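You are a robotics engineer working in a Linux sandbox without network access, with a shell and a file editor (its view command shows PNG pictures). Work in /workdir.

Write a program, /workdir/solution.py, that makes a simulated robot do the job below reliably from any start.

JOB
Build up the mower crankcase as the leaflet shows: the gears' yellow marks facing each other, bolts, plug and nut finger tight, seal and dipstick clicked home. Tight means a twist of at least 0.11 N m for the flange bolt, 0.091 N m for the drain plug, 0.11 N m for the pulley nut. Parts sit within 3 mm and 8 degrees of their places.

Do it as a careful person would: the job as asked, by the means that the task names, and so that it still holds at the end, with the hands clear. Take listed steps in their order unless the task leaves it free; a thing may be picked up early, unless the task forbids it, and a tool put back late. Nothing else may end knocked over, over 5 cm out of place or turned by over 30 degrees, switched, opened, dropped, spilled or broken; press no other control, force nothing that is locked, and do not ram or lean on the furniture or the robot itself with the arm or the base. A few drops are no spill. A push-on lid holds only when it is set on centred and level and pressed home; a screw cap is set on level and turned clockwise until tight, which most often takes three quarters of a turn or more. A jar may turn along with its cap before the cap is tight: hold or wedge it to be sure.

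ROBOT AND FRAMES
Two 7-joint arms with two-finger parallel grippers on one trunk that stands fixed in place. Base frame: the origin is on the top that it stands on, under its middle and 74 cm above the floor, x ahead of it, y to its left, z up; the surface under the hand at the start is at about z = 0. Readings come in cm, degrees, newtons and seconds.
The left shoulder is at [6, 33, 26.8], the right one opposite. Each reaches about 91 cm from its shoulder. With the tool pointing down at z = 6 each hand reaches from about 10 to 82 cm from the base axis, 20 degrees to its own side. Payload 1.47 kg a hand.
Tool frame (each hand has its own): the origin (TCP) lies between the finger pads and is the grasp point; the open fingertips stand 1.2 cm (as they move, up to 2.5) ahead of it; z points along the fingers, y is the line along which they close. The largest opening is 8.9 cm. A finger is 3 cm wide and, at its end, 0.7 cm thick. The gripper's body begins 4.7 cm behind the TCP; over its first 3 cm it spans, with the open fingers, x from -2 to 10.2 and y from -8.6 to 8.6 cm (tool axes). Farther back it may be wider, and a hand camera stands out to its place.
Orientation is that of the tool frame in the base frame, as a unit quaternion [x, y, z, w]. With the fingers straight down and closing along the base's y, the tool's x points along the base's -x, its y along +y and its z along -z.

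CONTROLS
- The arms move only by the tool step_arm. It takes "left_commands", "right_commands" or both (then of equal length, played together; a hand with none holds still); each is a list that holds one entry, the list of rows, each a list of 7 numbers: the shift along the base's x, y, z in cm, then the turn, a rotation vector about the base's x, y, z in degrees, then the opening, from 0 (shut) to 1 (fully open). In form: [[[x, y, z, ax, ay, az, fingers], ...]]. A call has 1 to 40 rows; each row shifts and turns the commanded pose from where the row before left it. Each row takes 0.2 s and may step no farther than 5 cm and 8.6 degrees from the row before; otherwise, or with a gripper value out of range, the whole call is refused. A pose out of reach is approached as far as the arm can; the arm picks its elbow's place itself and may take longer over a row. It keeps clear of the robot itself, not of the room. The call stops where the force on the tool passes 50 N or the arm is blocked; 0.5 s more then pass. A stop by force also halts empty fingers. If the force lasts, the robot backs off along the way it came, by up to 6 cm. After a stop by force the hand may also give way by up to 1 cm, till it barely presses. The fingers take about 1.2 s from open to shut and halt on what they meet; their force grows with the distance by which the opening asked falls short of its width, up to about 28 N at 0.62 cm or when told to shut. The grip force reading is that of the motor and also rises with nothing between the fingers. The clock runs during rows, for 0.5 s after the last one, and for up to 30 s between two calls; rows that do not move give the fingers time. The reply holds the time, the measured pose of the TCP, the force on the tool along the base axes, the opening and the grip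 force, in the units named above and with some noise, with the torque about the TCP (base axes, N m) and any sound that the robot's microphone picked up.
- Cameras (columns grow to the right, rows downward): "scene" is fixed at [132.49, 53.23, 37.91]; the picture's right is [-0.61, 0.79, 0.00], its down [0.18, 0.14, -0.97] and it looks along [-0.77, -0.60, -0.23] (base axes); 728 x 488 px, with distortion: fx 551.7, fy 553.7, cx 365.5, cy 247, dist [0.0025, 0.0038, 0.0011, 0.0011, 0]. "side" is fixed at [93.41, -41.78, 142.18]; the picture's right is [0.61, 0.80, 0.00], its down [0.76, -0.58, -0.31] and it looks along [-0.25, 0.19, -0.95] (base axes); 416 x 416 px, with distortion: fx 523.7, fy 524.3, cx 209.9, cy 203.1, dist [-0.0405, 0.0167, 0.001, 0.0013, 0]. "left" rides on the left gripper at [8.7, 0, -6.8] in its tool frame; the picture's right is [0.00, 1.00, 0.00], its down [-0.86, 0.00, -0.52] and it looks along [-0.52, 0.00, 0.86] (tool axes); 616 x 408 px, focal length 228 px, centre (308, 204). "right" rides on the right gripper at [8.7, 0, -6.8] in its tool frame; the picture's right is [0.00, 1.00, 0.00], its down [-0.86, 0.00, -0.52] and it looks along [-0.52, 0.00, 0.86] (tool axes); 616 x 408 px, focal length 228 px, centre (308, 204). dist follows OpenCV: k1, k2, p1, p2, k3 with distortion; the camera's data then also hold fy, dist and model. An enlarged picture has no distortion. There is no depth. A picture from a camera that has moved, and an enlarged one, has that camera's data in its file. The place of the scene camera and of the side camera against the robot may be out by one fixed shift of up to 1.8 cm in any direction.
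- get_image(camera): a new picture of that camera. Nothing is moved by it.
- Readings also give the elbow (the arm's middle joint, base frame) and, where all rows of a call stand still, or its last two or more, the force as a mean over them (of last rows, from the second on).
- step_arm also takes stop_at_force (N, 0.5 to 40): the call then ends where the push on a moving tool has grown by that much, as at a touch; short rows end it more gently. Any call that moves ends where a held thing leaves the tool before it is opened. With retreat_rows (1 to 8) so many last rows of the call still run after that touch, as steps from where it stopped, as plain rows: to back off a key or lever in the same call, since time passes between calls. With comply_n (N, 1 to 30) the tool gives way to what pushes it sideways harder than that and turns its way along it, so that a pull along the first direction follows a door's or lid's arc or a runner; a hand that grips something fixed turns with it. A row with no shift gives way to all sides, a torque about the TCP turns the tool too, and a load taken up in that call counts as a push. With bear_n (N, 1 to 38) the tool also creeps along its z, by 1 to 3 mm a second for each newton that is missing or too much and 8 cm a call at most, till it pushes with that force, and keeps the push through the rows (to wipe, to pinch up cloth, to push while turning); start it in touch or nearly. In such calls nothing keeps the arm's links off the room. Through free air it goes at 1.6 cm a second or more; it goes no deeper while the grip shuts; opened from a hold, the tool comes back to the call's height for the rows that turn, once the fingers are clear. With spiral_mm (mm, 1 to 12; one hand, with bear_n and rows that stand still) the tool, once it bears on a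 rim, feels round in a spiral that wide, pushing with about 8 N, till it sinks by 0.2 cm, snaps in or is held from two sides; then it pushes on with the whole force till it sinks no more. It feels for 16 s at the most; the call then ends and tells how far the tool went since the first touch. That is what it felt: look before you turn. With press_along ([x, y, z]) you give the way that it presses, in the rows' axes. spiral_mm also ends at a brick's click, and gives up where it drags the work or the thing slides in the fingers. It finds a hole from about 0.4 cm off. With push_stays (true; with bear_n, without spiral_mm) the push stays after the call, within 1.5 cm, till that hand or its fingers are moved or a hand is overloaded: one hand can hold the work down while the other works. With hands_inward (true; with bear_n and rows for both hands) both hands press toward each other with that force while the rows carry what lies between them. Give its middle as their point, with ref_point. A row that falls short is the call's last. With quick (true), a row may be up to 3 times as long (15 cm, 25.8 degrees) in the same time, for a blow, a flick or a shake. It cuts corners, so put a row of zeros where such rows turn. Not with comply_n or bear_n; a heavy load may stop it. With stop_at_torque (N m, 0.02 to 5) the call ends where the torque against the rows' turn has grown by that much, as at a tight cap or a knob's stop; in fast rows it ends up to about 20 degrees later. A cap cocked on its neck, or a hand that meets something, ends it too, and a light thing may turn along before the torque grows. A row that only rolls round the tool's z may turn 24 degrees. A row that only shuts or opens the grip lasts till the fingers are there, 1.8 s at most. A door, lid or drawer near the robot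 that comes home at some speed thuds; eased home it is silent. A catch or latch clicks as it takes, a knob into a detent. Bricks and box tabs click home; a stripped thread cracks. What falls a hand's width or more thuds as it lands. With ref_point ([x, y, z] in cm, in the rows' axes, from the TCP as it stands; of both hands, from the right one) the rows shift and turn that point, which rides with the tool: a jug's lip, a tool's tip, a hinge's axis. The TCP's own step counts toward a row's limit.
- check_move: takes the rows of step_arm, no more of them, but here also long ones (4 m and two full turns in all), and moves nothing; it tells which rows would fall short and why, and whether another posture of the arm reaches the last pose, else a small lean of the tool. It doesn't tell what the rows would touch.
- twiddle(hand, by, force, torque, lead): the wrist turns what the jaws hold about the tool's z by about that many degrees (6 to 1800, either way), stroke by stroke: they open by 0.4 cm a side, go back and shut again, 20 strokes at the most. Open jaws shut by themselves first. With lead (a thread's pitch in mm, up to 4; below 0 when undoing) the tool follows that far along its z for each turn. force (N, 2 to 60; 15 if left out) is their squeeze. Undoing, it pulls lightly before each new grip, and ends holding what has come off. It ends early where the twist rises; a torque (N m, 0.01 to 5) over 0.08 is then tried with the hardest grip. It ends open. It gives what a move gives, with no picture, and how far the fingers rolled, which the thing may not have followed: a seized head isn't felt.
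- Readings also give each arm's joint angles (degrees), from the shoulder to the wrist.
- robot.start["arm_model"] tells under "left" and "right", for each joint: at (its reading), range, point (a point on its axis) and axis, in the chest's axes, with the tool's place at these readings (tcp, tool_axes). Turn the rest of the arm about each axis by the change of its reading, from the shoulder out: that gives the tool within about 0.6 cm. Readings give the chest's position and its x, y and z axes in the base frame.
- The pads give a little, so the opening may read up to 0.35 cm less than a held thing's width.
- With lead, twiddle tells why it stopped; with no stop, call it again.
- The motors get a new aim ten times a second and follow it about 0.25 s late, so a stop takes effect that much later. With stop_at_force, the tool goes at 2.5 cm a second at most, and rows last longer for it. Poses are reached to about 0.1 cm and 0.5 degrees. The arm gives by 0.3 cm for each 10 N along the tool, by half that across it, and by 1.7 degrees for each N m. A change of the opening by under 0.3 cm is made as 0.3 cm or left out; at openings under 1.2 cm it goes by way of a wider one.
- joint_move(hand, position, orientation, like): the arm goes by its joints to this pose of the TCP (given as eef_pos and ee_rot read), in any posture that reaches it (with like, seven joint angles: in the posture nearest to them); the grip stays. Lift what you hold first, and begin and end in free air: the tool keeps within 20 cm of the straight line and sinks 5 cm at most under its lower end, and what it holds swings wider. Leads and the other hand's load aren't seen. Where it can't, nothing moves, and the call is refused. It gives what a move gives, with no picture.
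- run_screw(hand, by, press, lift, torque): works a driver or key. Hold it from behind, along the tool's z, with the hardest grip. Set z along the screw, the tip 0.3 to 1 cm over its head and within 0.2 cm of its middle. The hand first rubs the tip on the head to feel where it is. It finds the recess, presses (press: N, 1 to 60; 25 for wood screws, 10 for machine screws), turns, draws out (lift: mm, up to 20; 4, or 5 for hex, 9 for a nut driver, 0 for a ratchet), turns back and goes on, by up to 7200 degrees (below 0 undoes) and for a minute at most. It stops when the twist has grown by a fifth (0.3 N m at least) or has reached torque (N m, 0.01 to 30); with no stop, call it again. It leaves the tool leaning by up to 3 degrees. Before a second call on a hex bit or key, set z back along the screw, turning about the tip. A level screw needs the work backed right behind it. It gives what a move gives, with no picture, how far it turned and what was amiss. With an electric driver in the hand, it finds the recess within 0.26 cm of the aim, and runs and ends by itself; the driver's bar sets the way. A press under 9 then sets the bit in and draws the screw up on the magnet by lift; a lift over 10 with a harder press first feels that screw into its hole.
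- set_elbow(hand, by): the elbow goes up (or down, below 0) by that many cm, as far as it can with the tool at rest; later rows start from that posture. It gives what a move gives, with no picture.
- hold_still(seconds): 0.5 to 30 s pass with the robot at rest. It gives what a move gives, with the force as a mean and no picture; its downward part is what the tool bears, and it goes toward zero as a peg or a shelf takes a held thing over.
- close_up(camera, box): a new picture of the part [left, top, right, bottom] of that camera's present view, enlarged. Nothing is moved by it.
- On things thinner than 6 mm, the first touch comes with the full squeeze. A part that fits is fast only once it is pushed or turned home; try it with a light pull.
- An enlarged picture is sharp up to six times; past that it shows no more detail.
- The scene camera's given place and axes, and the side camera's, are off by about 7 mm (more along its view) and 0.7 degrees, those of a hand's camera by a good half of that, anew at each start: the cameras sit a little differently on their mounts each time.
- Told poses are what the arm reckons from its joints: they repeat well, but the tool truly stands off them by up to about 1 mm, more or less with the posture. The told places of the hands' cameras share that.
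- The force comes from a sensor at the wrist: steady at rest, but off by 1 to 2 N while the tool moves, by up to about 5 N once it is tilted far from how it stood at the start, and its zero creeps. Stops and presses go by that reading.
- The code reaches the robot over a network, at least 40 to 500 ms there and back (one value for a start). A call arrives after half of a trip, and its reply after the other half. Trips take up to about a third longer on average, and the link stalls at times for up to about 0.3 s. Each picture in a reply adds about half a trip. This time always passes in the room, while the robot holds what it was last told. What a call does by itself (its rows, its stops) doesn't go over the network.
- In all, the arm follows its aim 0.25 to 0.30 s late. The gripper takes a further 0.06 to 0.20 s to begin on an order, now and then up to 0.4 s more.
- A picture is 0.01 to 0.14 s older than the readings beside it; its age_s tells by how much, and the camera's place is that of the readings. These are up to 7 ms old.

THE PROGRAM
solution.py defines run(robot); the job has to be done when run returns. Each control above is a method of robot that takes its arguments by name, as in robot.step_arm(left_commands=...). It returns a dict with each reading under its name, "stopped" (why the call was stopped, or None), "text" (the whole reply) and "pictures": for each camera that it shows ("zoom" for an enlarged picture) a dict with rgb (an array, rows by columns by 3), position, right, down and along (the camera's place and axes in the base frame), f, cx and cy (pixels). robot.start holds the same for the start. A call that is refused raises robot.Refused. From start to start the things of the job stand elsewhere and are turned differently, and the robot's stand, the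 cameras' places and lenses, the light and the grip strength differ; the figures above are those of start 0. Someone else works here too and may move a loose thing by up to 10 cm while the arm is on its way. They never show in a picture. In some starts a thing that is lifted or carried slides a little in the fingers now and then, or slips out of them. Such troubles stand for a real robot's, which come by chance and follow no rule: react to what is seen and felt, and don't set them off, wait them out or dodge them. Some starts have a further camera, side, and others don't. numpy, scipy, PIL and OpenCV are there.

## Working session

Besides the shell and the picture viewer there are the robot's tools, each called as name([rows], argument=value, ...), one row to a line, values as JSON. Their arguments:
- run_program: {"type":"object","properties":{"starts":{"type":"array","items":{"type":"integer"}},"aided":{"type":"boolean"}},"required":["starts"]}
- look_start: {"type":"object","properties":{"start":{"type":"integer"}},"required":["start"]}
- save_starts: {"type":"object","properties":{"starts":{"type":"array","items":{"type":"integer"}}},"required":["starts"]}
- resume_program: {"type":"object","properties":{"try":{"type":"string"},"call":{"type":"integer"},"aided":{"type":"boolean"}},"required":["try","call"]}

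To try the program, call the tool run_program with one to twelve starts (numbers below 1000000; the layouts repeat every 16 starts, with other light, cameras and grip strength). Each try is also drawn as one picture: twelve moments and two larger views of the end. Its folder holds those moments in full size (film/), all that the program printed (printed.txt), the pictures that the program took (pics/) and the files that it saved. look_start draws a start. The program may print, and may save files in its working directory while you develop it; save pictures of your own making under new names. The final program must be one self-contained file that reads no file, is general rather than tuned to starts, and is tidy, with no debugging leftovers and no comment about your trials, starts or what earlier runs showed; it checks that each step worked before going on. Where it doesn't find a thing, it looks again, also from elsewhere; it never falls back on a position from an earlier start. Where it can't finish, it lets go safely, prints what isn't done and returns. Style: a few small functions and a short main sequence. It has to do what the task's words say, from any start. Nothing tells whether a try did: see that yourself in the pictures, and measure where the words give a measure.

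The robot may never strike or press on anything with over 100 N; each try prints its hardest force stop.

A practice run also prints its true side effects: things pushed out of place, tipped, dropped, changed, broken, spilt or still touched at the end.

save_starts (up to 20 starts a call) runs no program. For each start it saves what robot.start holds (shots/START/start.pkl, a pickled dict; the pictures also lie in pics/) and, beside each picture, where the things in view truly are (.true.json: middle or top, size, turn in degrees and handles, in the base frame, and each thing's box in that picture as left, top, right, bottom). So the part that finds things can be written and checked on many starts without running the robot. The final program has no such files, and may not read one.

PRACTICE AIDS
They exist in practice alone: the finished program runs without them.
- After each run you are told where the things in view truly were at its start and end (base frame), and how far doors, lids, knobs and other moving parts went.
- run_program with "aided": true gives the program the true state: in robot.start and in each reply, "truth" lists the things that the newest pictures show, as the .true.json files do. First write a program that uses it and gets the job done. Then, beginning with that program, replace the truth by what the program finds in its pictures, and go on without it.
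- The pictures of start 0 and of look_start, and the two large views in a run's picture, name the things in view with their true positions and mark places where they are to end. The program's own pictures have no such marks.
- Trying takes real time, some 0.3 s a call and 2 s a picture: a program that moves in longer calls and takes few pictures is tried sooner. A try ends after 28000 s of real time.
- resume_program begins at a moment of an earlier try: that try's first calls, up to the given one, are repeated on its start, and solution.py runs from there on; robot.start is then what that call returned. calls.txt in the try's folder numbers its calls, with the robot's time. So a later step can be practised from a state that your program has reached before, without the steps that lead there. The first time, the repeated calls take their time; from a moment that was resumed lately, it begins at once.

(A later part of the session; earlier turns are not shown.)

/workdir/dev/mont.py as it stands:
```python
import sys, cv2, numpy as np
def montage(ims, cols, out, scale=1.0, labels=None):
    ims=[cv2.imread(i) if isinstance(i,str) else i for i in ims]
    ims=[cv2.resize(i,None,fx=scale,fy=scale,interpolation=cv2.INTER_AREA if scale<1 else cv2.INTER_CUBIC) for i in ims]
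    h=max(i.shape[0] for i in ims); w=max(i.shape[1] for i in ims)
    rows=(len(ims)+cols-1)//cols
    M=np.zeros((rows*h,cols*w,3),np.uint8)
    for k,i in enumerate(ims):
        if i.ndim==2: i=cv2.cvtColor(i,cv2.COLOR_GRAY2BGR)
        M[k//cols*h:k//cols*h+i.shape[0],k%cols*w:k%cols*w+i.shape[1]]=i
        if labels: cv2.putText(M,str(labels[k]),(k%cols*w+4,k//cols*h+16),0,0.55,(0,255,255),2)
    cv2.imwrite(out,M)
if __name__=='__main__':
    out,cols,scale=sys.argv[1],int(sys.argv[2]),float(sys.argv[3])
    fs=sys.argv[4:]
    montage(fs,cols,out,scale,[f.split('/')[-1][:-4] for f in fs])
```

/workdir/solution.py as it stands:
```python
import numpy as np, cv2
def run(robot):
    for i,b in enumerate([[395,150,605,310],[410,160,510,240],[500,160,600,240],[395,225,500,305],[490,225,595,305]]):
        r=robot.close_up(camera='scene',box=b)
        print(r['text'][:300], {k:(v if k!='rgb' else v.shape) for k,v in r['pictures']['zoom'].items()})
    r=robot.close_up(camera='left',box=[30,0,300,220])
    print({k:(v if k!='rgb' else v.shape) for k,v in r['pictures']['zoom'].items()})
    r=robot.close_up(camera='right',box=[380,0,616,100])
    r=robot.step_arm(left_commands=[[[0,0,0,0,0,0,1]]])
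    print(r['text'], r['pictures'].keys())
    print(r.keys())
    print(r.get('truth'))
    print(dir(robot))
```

View /workdir/tmp/m1.png

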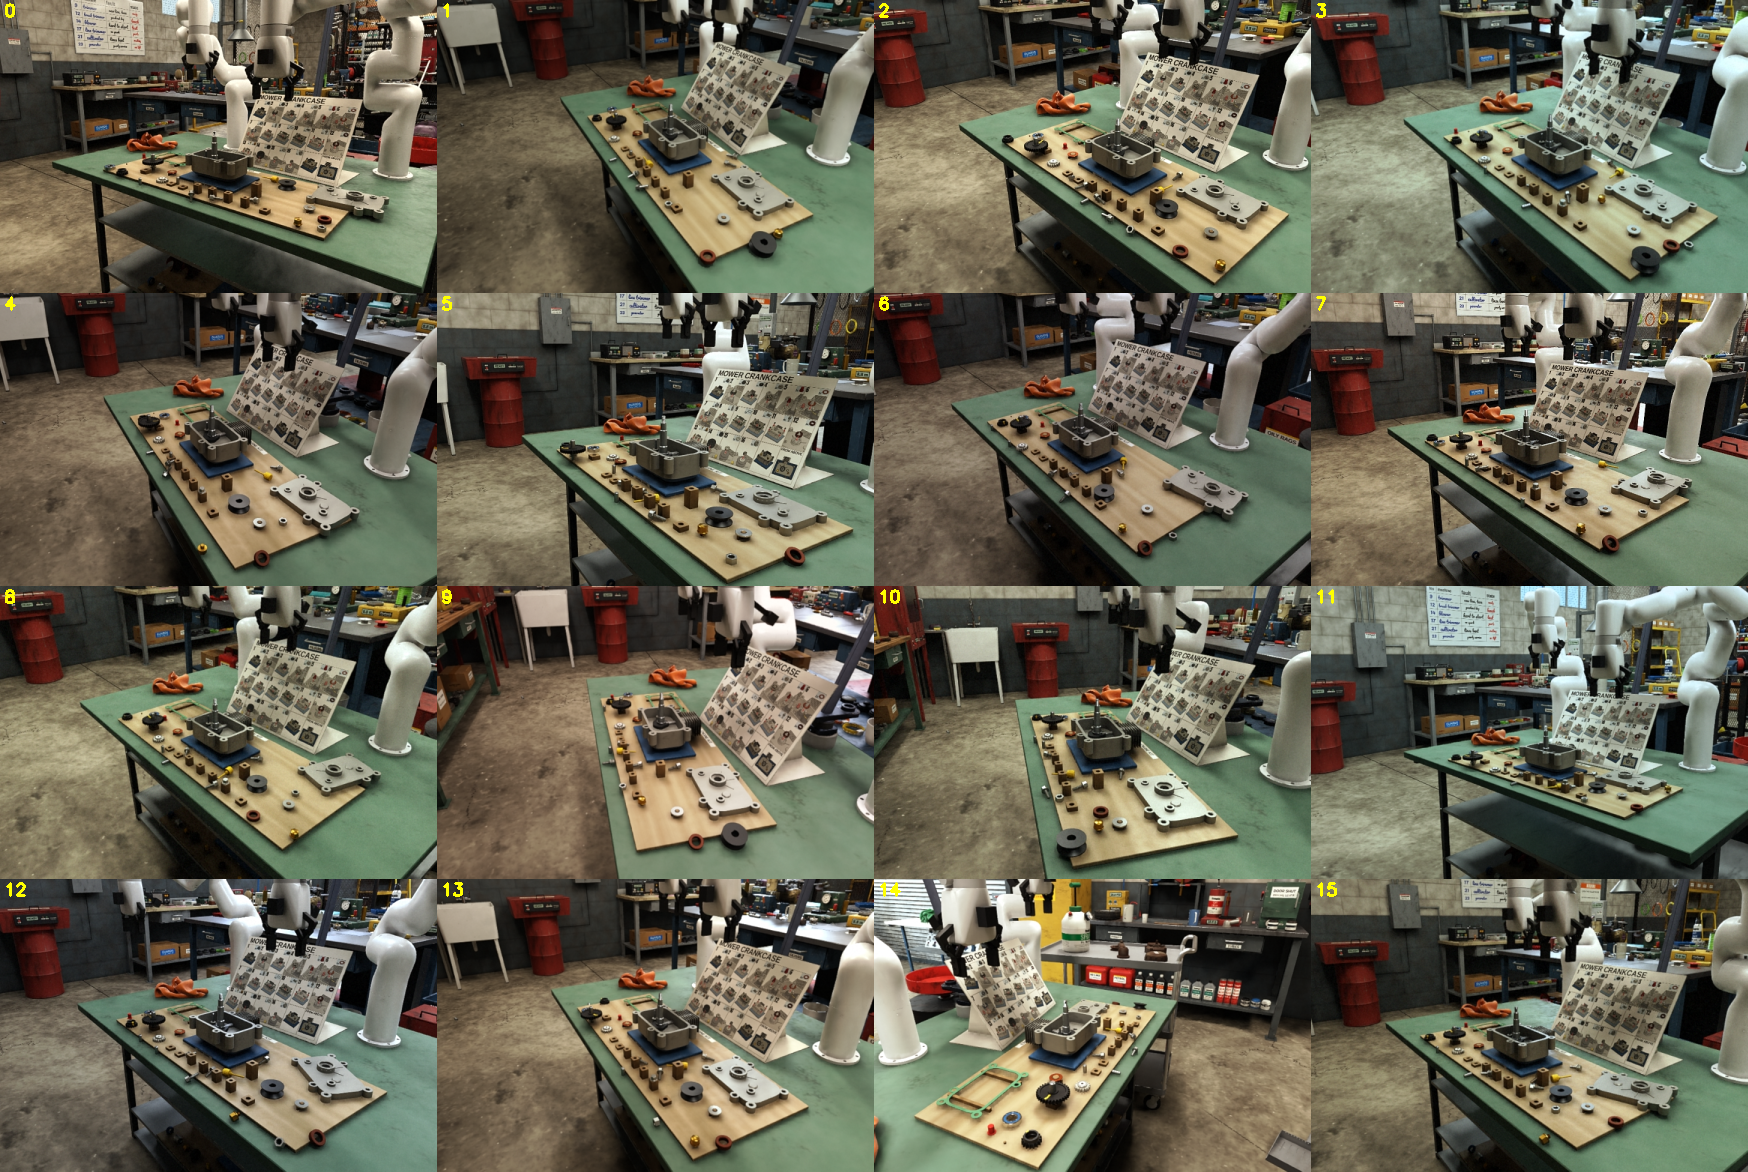

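View /workdir/tmp/m2.png

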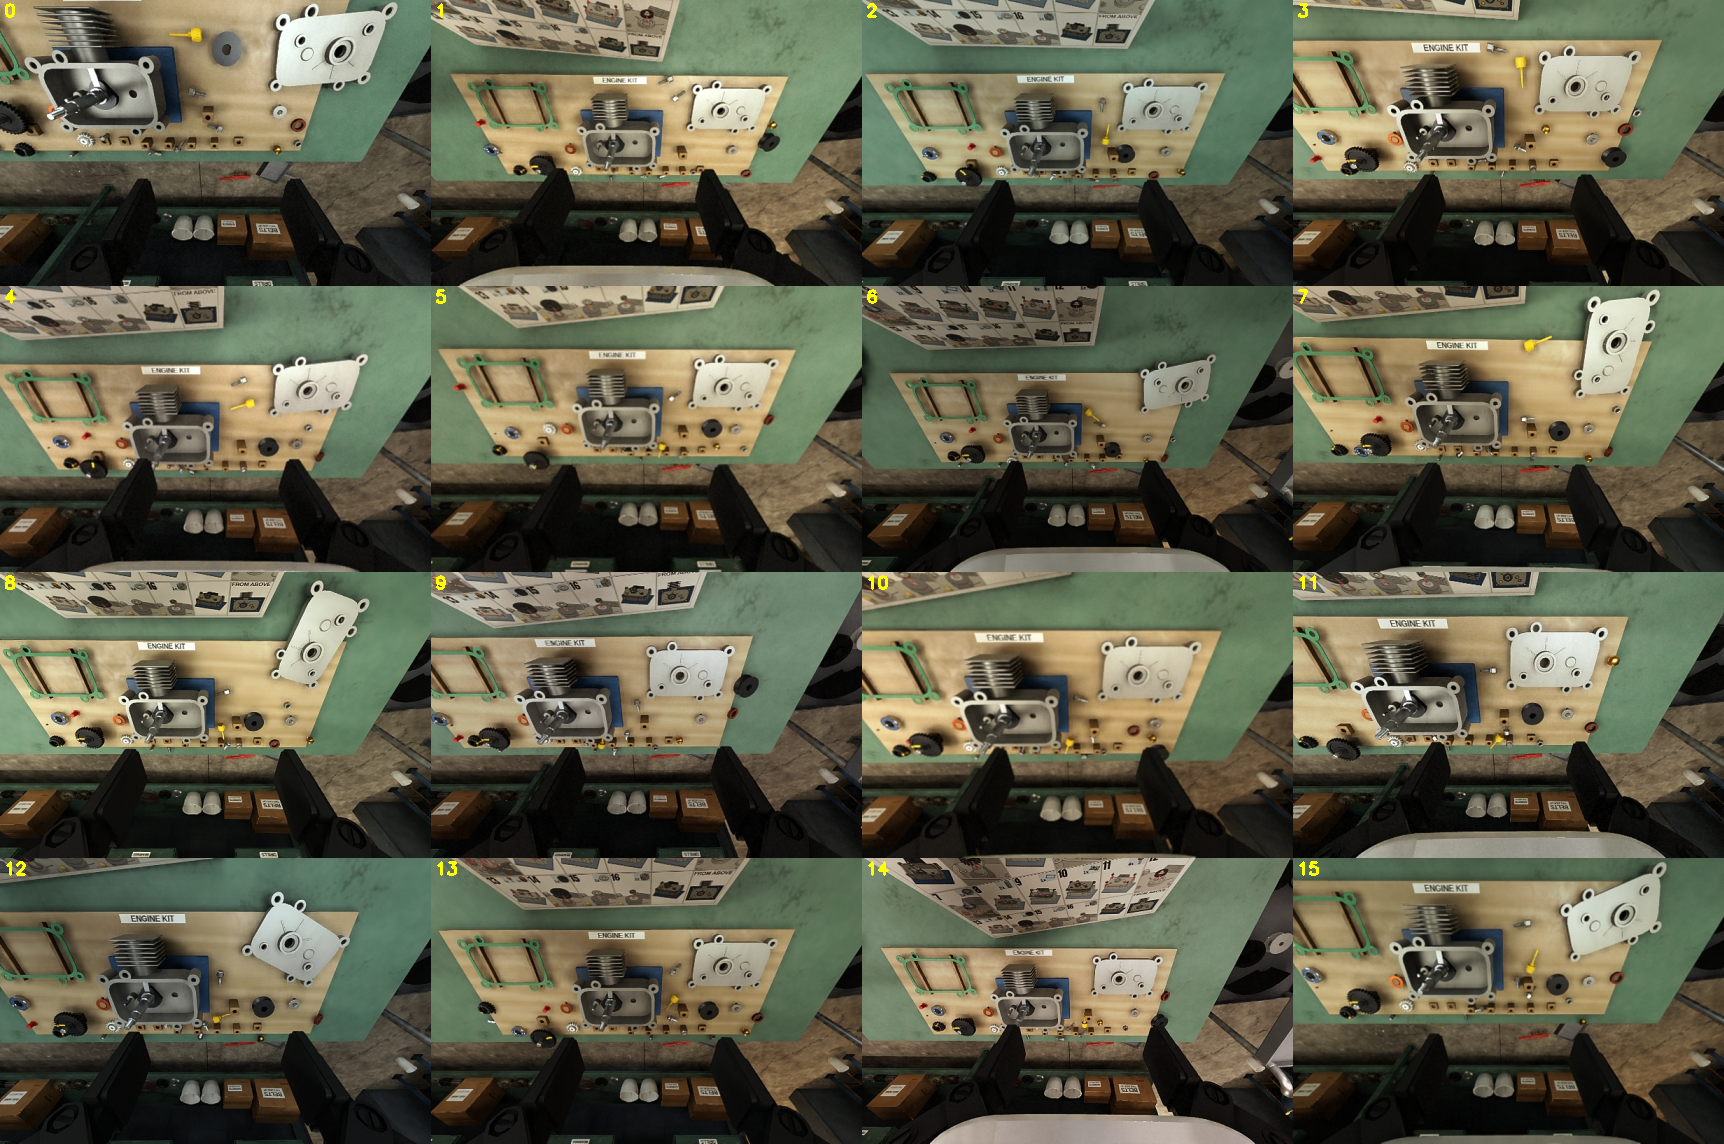

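```bash
cd /workdir; python3 dev/mont.py tmp/m1.png 2 1.2 runs/002_start0/pics/00[2345]_zoom.png
```

```text
(no output)
```

View /workdir/tmp/m1.png

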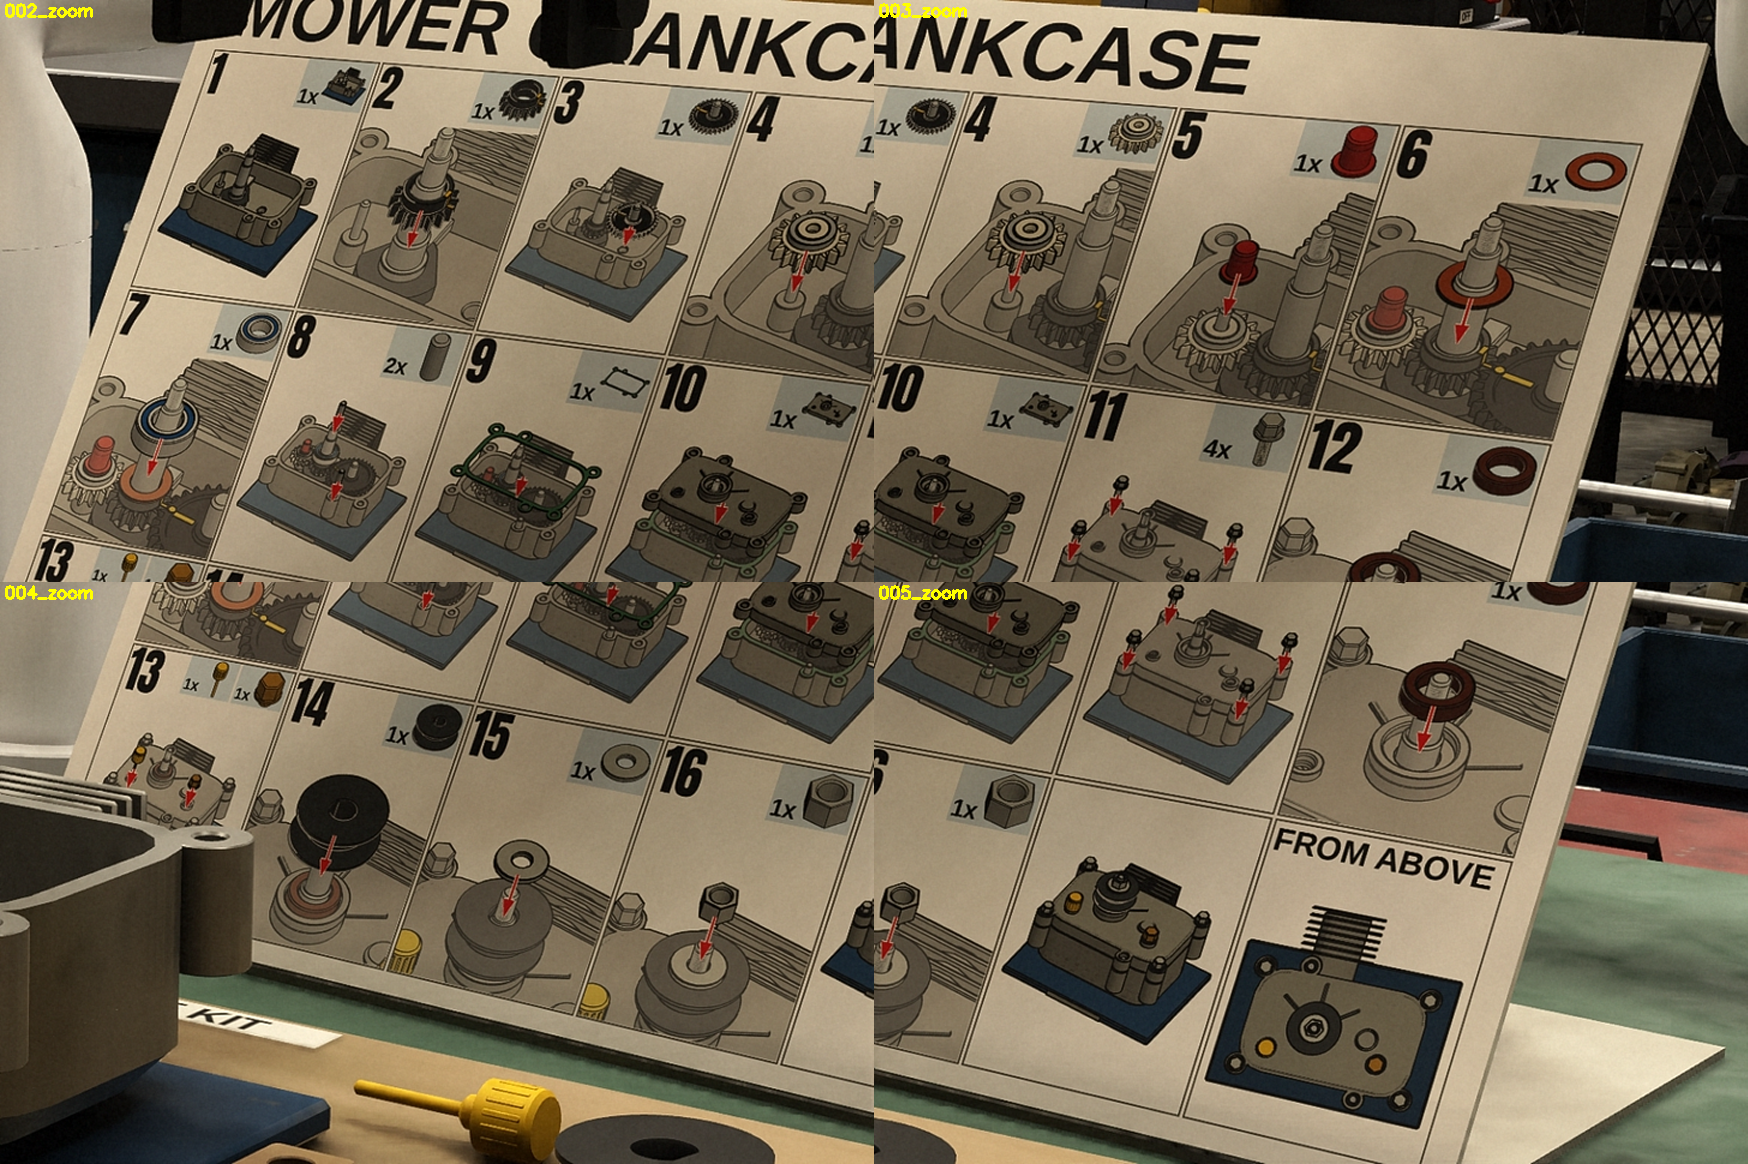

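```bash
cd /workdir
cat > dev/core0.py <<'E'
import numpy as np, cv2, pickle, time
from scipy.spatial.transform import Rotation as Rot
def rot(axis,deg):
    a=np.asarray(axis,float); return Rot.from_rotvec(a/np.linalg.norm(a)*np.radians(deg)).as_matrix()
def down(yaw=0,pitch=0):
    return rot([0,0,1],yaw)@np.diag([-1.,1,-1])@rot([0,1,0],pitch)
class Arm:
    def __init__(s,robot,name,log):
        s.robot,s.name,s.log=robot,name,log; s.grip=1.0; s.note(robot.start)
    def note(s,r):
        s.last=r; s.pos=np.array(r[s.name+'_eef_pos']); s.R=Rot.from_quat(r[s.name+'_ee_rot']).as_matrix(); return r
    def step(s,rows,**kw):
        return s.note(s.robot.step_arm(**{s.name+'_commands':[[[float(x) for x in r] for r in rows]]},**kw))
    def goto(s,pos,R=None,grip=None,lin=4.0,ang=8.0,**kw):
        R=s.R if R is None else R
        if grip is not None: s.grip=grip
        d=np.asarray(pos,float)-s.pos; w=np.degrees(Rot.from_matrix(R@s.R.T).as_rotvec())
        n=int(max(1,np.ceil(np.linalg.norm(d)/lin),np.ceil(np.linalg.norm(w)/ang)))
        row=[*(d/n),*(w/n),s.grip]
        while n>0:
            r=s.step([row]*min(n,40),**kw); n-=40
            if r['stopped']: print('STOP',r['stopped']); break
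        return r
    def shot(s,box=None,tag=''):
        t=time.time()
        r=s.robot.get_image(camera=s.name) if box is None else s.robot.close_up(camera=s.name,box=[int(round(b)) for b in box])
        p=dict(r['pictures'][s.name if box is None else 'zoom'])
        p.update(hand=s.name,pos=s.pos.copy(),R=s.R.copy(),tag=tag,box=box,keys=list(r.keys()))
        s.log.append(p); return p
    def px(s,P):
        q=s.R.T@(np.asarray(P,float)-s.pos)-np.array([8.7,0,-6.8])
        x,y,z=q[1],q@[-0.857,0,-0.516],q@[-0.516,0,0.857]
        return 308+227.6*x/z,204+227.6*y/z,z
    def look(s,P,size,tag=''):
        u,v,z=s.px(P); h=227.6*size/z/2; w=h*616/408
        return s.shot([max(u-w,0),max(v-h,0),min(u+w,616),min(v+h,408)],tag)
E
cat > dev/e1.py <<'E'
def run(robot):
    log=[]
    L,R=Arm(robot,'left',log),Arm(robot,'right',log)
    R.goto([40,-40,33],down(0))
    C=np.array([49,-10,8])
    r=L.goto([57.7,-10,24],down(0)); print(r['text'])
    L.shot(tag='case'); L.look(C,18,'case')
    L.look([49,-12.5,10],7,'crank')
    L.goto([50,-10,22],down(0,-25)); L.shot(tag='case2');L.look(C,18,'case2')
    for yaw in (90,180):
        d=rot([0,0,1],yaw)@[1,0,0]
        r=L.goto(C+[0,0,16]+d*2,down(yaw)); print(r['text'])
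        L.shot(tag='case');L.look(C,18,'case')
        L.look([49,-12.5,10],9,'crank')
    L.goto(C+[0,0,20],down(90))
    L.goto([51.6,28.9,18],down(0)); L.look([42.9,28.9,3],17,'cover')
    for P,sz,t in [([42.5,10.8,2],7,'pulley'),([54.5,23,2],5,'pw'),([50.4,4.9,1.7],5,'bolt'),([40,3.5,2],7,'dip'),([58.5,28.5,2],5,'seal'),([63,30,2],5,'nut'),([65,25,2],5,'plug'),([66,-7.2,1.3],6,'bolt')]:
        L.goto([P[0]+8.7,P[1],17],down(0)); L.look(P,sz,t)
        L.goto([P[0]-5,P[1],14],down(0)) if P[1]>3 else None
        L.look(P,sz,t)
    L.goto([50,25,25],down(0))
    for P,sz,t in [([64.8,-40.5,1.9],5,'cg'),([55,-35.6,4],9,'cam'),([61.9,-23.5,1.7],5,'gov'),([46.5,-50.9,1.9],4,'spool'),([54.5,-26.5,2],5,'tw'),([63.8,-49,1.6],5,'bear'),([60.6,-17.8,2.2],4,'dowel')]:
        R.goto([P[0]+8.7,P[1],18],down(0)); R.look(P,sz,t)
        R.goto([P[0]-8,P[1],18 if P[1]>-20 else 12],down(0))
        R.look(P,sz,t)
    R.goto([50.2,-37.5,18],down(0)); R.look([41.5,-37.5,2],16,'gasket')
    print(log[0]['keys'],log[1]['keys'])
    pickle.dump(log,open('log.pkl','wb'))
E
cat dev/core0.py dev/e1.py > solution.py
```

```text
(no output)
```

run_program(starts=[0])

```text
start 0: the program ran to its end; ended at 97 s after 81 calls; force stops 0; side effects: none; picture: runs/003_start0/film.png
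truly, at the start (base frame, cm): crank gear middle [64.8, -40.5, 1.9], turned -107.0 degrees; camshaft middle [55.0, -35.6, 4.0], turned 12.0 degrees; governor gear middle [61.9, -23.5, 1.7], turned 67.0 degrees; governor spool middle [46.5, -50.9, 1.9], turned 157.0 degrees; thrust washer middle [54.5, -26.5, 2.0], turned 90.0 degrees; crank bearing middle [63.8, -49.0, 1.6], turned 28.0 degrees; dowel pin middle [60.6, -17.8, 2.2], turned -38.0 degrees; dowel pin middle [66.4, -29.0, 1.2], turned -76.0 degrees; case gasket middle [41.5, -37.5, 2.1], turned 90.0 degrees; sump cover middle [42.9, 28.9, 2.6], turned -85.0 degrees; drive pulley middle [42.5, 10.8, 2.0], turned -102.0 degrees; pulley washer middle [54.5, 23.0, 2.1], turned 90.0 degrees; flange bolt middle [66.0, -7.2, 1.3], turned 35.0 degrees; flange bolt middle [63.5, -0.2, 1.7], turned 92.0 degrees; flange bolt middle [50.4, 4.9, 1.7], turned 30.0 degrees; flange bolt middle [58.5, 8.6, 1.7], turned -57.0 degrees
truly, at the end (base frame, cm): crank gear middle [64.8, -40.5, 1.9], turned -107.0 degrees; camshaft middle [55.0, -35.6, 4.0], turned 12.0 degrees; governor gear middle [61.9, -23.5, 1.7], turned 67.0 degrees; governor spool middle [46.5, -50.9, 1.9], turned 157.0 degrees; thrust washer middle [54.5, -26.5, 2.0], turned 90.0 degrees; crank bearing middle [63.8, -49.0, 1.6], turned 28.0 degrees; dowel pin middle [60.6, -17.8, 2.2], turned -38.0 degrees; dowel pin middle [66.4, -29.0, 1.2], turned -76.0 degrees; case gasket middle [41.5, -37.5, 2.1], turned 90.0 degrees; sump cover middle [42.9, 28.9, 2.6], turned -85.0 degrees; drive pulley middle [42.5, 10.8, 2.0], turned -102.0 degrees; pulley washer middle [54.5, 23.0, 2.1], turned 90.0 degrees; flange bolt middle [66.0, -7.2, 1.3],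 turned 35.0 degrees; flange bolt middle [63.5, -0.2, 1.7], turned 92.0 degrees; flange bolt middle [50.4, 4.9, 1.7], turned 30.0 degrees; flange bolt middle [58.5, 8.6, 1.7], turned -57.0 degrees
10.0, 24.12]
left_ee_rot: [-0.001, 1.0, 0.0, 0.001]
left_ft_force: [0.2, -0.1, 0.9]
left_ft_torque: [-0.01, 0.03, -0.02]
left_finger_gap: 8.88
left_gripper_force: 0.4
left_joint angles: [29.6, 49.0, 23.8, 45.2, -17.7, 88.4, -133.7]
left_elbow: [26.9, 18.7, 42.4]
right_eef_pos: [40.02, -40.05, 33.0]
right_ee_rot: [0.0, 1.0, 0.0, 0.0]
right_ft_force: [0.2, -0.4, -0.4]
right_ft_torque: [0.06, 0.03, 0.0]
right_finger_gap: 8.88
right_gripper_force: 0.0
right_joint angles: [70.8, -55.9, -49.7, 121.1, -39.8, 99.8, -150.8]
right_elbow: [2.41, -55.41, 45.99]
left joints allow a turn about the tool's z of: [40.0, -320.0]
chest position: [0.0, -0.0, 26.79]
chest axes: [[1.0, 0.0, 0.0001], [0.0, 1.0, 0.0], [-0.0001, 0.0, 1.0]]
time_s: 9.7
left_eef_pos: [49.07, -8.01, 23.98]
left_ee_rot: [-0.706, 0.708, -0.004, 0.0]
left_ft_force: [0.1, 0.0, -0.1]
left_ft_torque: [-0.01, 0.02, 0.0]
left_finger_gap: 8.88
left_gripper_force: 0.1
left_joint angles: [31.9, 24.6, 15.0, 83.4, -6.5, 72.5, -42.7]
left_elbow: [19.6, 23.01, 51.31]
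right_eef_pos: [40.03, -40.03, 33.0]
right_ee_rot: [0.0, 1.0, 0.0, -0.001]
right_ft_force: [0.0, -0.2, 0.0]
right_ft_torque: [0.03, 0.01, 0.0]
right_finger_gap: 8.88
right_gripper_force: 0.1
right_joint angles: [70.8, -55.9, -49.7, 121.1, -39.8, 99.7, -150.7]
right_elbow: [2.41, -55.41, 45.99]
left joints allow a turn about the tool's z of: [140.0, -230.0]
chest position: [0.0, -0.0, 26.79]
chest axes: [[1.0, 0.0, 0.0], [0.0, 1.0, 0.0], [0.0, 0.0, 1.0]]
time_s: 13.8
left_eef_pos: [46.99, -10.01, 23.87]
left_ee_rot: [1.0, 0.002, -0.003, 0.003]
left_ft_force: [-0.1, 0.3, -0.1]
left_ft_torque: [-0.04, -0.01, 0.01]
left_finger_gap: 8.88
left_gripper_force: 0.0
left_joint angles: [43.4, 24.2, 3.6, 83.2, -1.1, 72.6, 47.3]
left_elbow: [18.01, 21.21, 51.39]
right_eef_pos: [40.03, -40.04, 33.0]
right_ee_rot: [0.0, 1.0, 0.0, -0.001]
right_ft_force: [-0.1, -0.3, -0.2]
right_ft_torque: [0.05, -0.01, 0.01]
right_finger_gap: 8.88
right_gripper_force: 0.1
right_joint angles: [70.8, -55.9, -49.7, 121.1, -39.8, 99.7, -150.7]
right_elbow: [2.41, -55.41, 45.99]
left joints allow a turn about the tool's z of: [230.0, -140.0]
chest position: [0.0, -0.0, 26.79]
chest axes: [[1.0, 0.0, 0.0], [0.0, 1.0, 0.0], [0.0, 0.0, 1.0]]
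STOP stopped in row 8 (left hand): the arm was blocked (upper arm on something outside); the commanded pose is now the measured one
['stopped', 'text', 'taken', 'pictures'] ['stopped', 'text', '1.95 times; it has an f, cx and cy of its own', 'pictures']
```

```bash
cd /workdir; ls runs/003_start0 ; cat runs/003_start0/calls.txt | head -40; python3 dev/mont.py tmp/m1.png 3 1.0 $(ls runs/003_start0/pics/*.png | sed -n 5,16p)
```

```text
calls.txt
film
film.png
log.pkl
pics
printed.txt
solution.py
1 1.4 s step_arm
2 3.4 s step_arm
3 3.6 s get_image
4 4.0 s close_up
5 4.3 s close_up
6 5.9 s step_arm
7 6.1 s get_image
8 6.5 s close_up
9 9.7 s step_arm
10 9.9 s get_image
11 10.2 s close_up
12 10.6 s close_up
13 13.8 s step_arm
14 14.0 s get_image
15 14.3 s close_up
16 14.6 s close_up
17 18.1 s step_arm
18 21.2 s step_arm
19 21.4 s close_up
20 23.3 s step_arm
21 23.5 s close_up
22 25.3 s step_arm
23 25.5 s close_up
24 27.9 s step_arm
25 28.2 s close_up
26 30.0 s step_arm
27 30.2 s close_up
28 32.3 s step_arm
29 32.5 s close_up
30 34.2 s step_arm
31 34.4 s close_up
32 35.8 s step_arm
33 36.0 s close_up
34 37.8 s step_arm
35 38.0 s close_up
36 41.1 s step_arm
37 41.3 s close_up
38 43.2 s step_arm
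39 43.4 s close_up
40 45.2 s step_arm
```

View /workdir/tmp/m1.png

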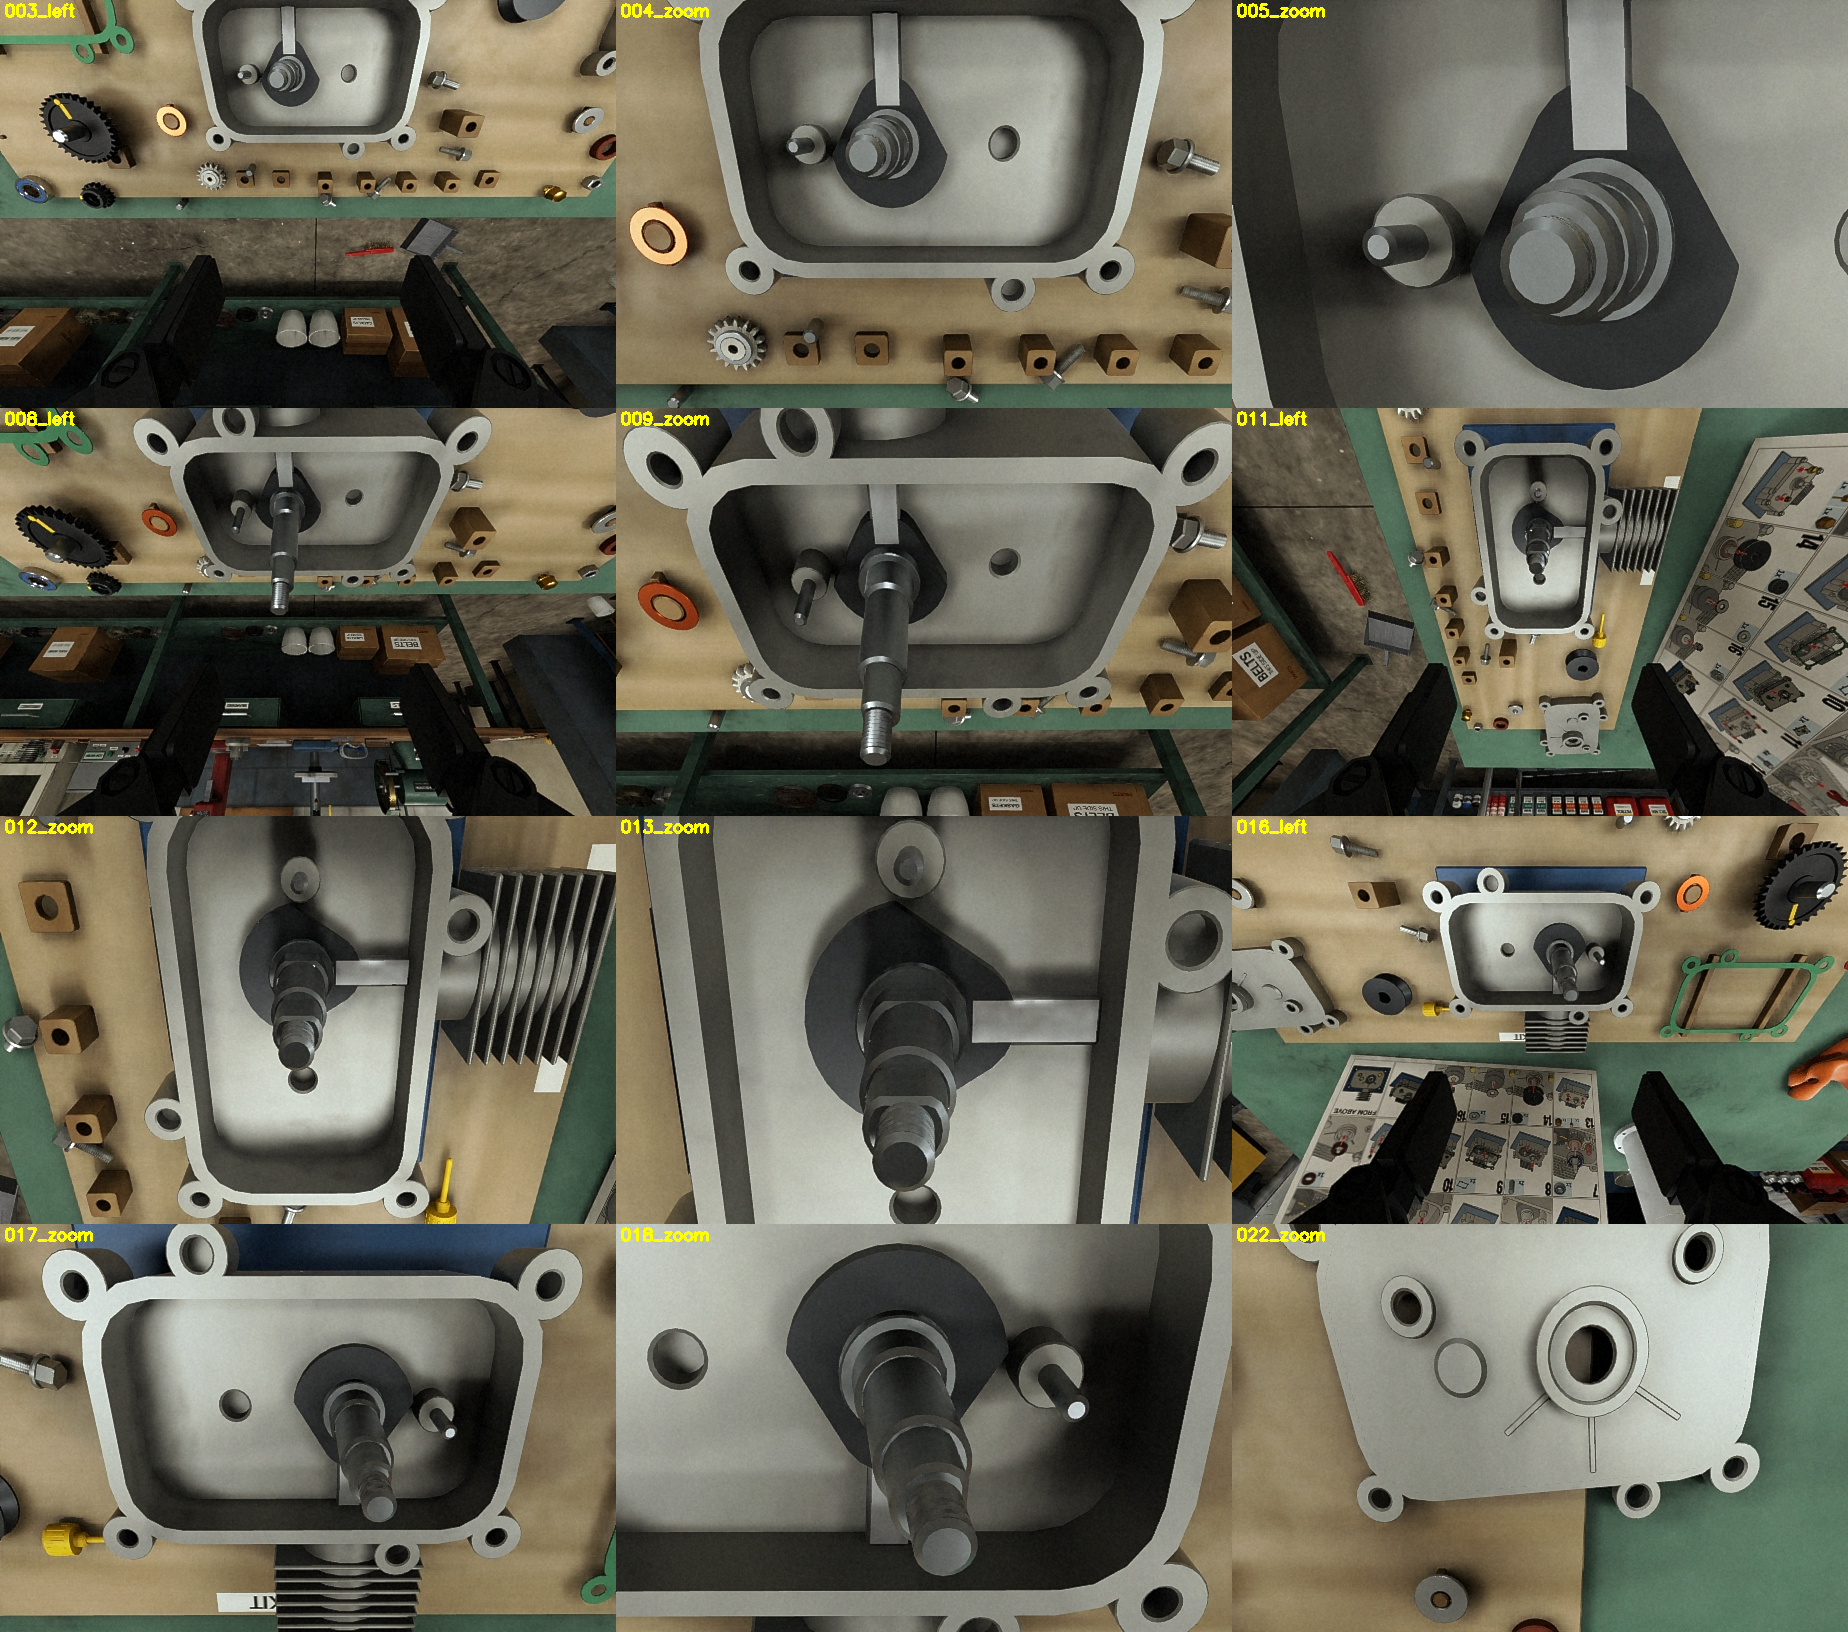

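View /workdir/runs/003_start0/film.png

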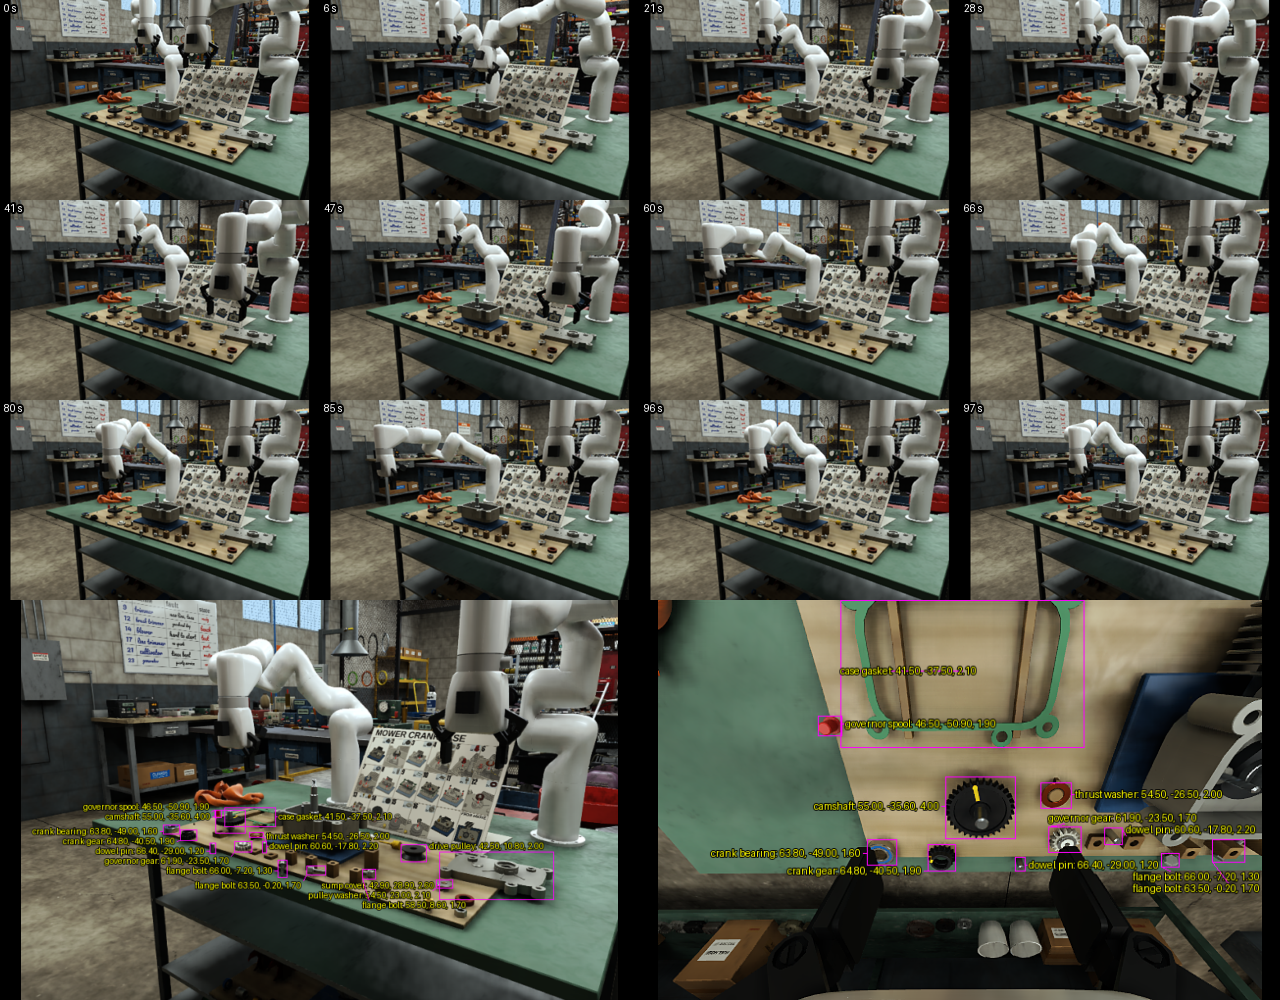

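```bash
cd /workdir; python3 dev/mont.py tmp/m1.png 4 0.75 $(ls runs/003_start0/pics/*.png | sed -n 17,32p);  python3 dev/mont.py tmp/m2.png 4 0.75 $(ls runs/003_start0/pics/*.png | sed -n 33,48p)
```

```text
(no output)
```

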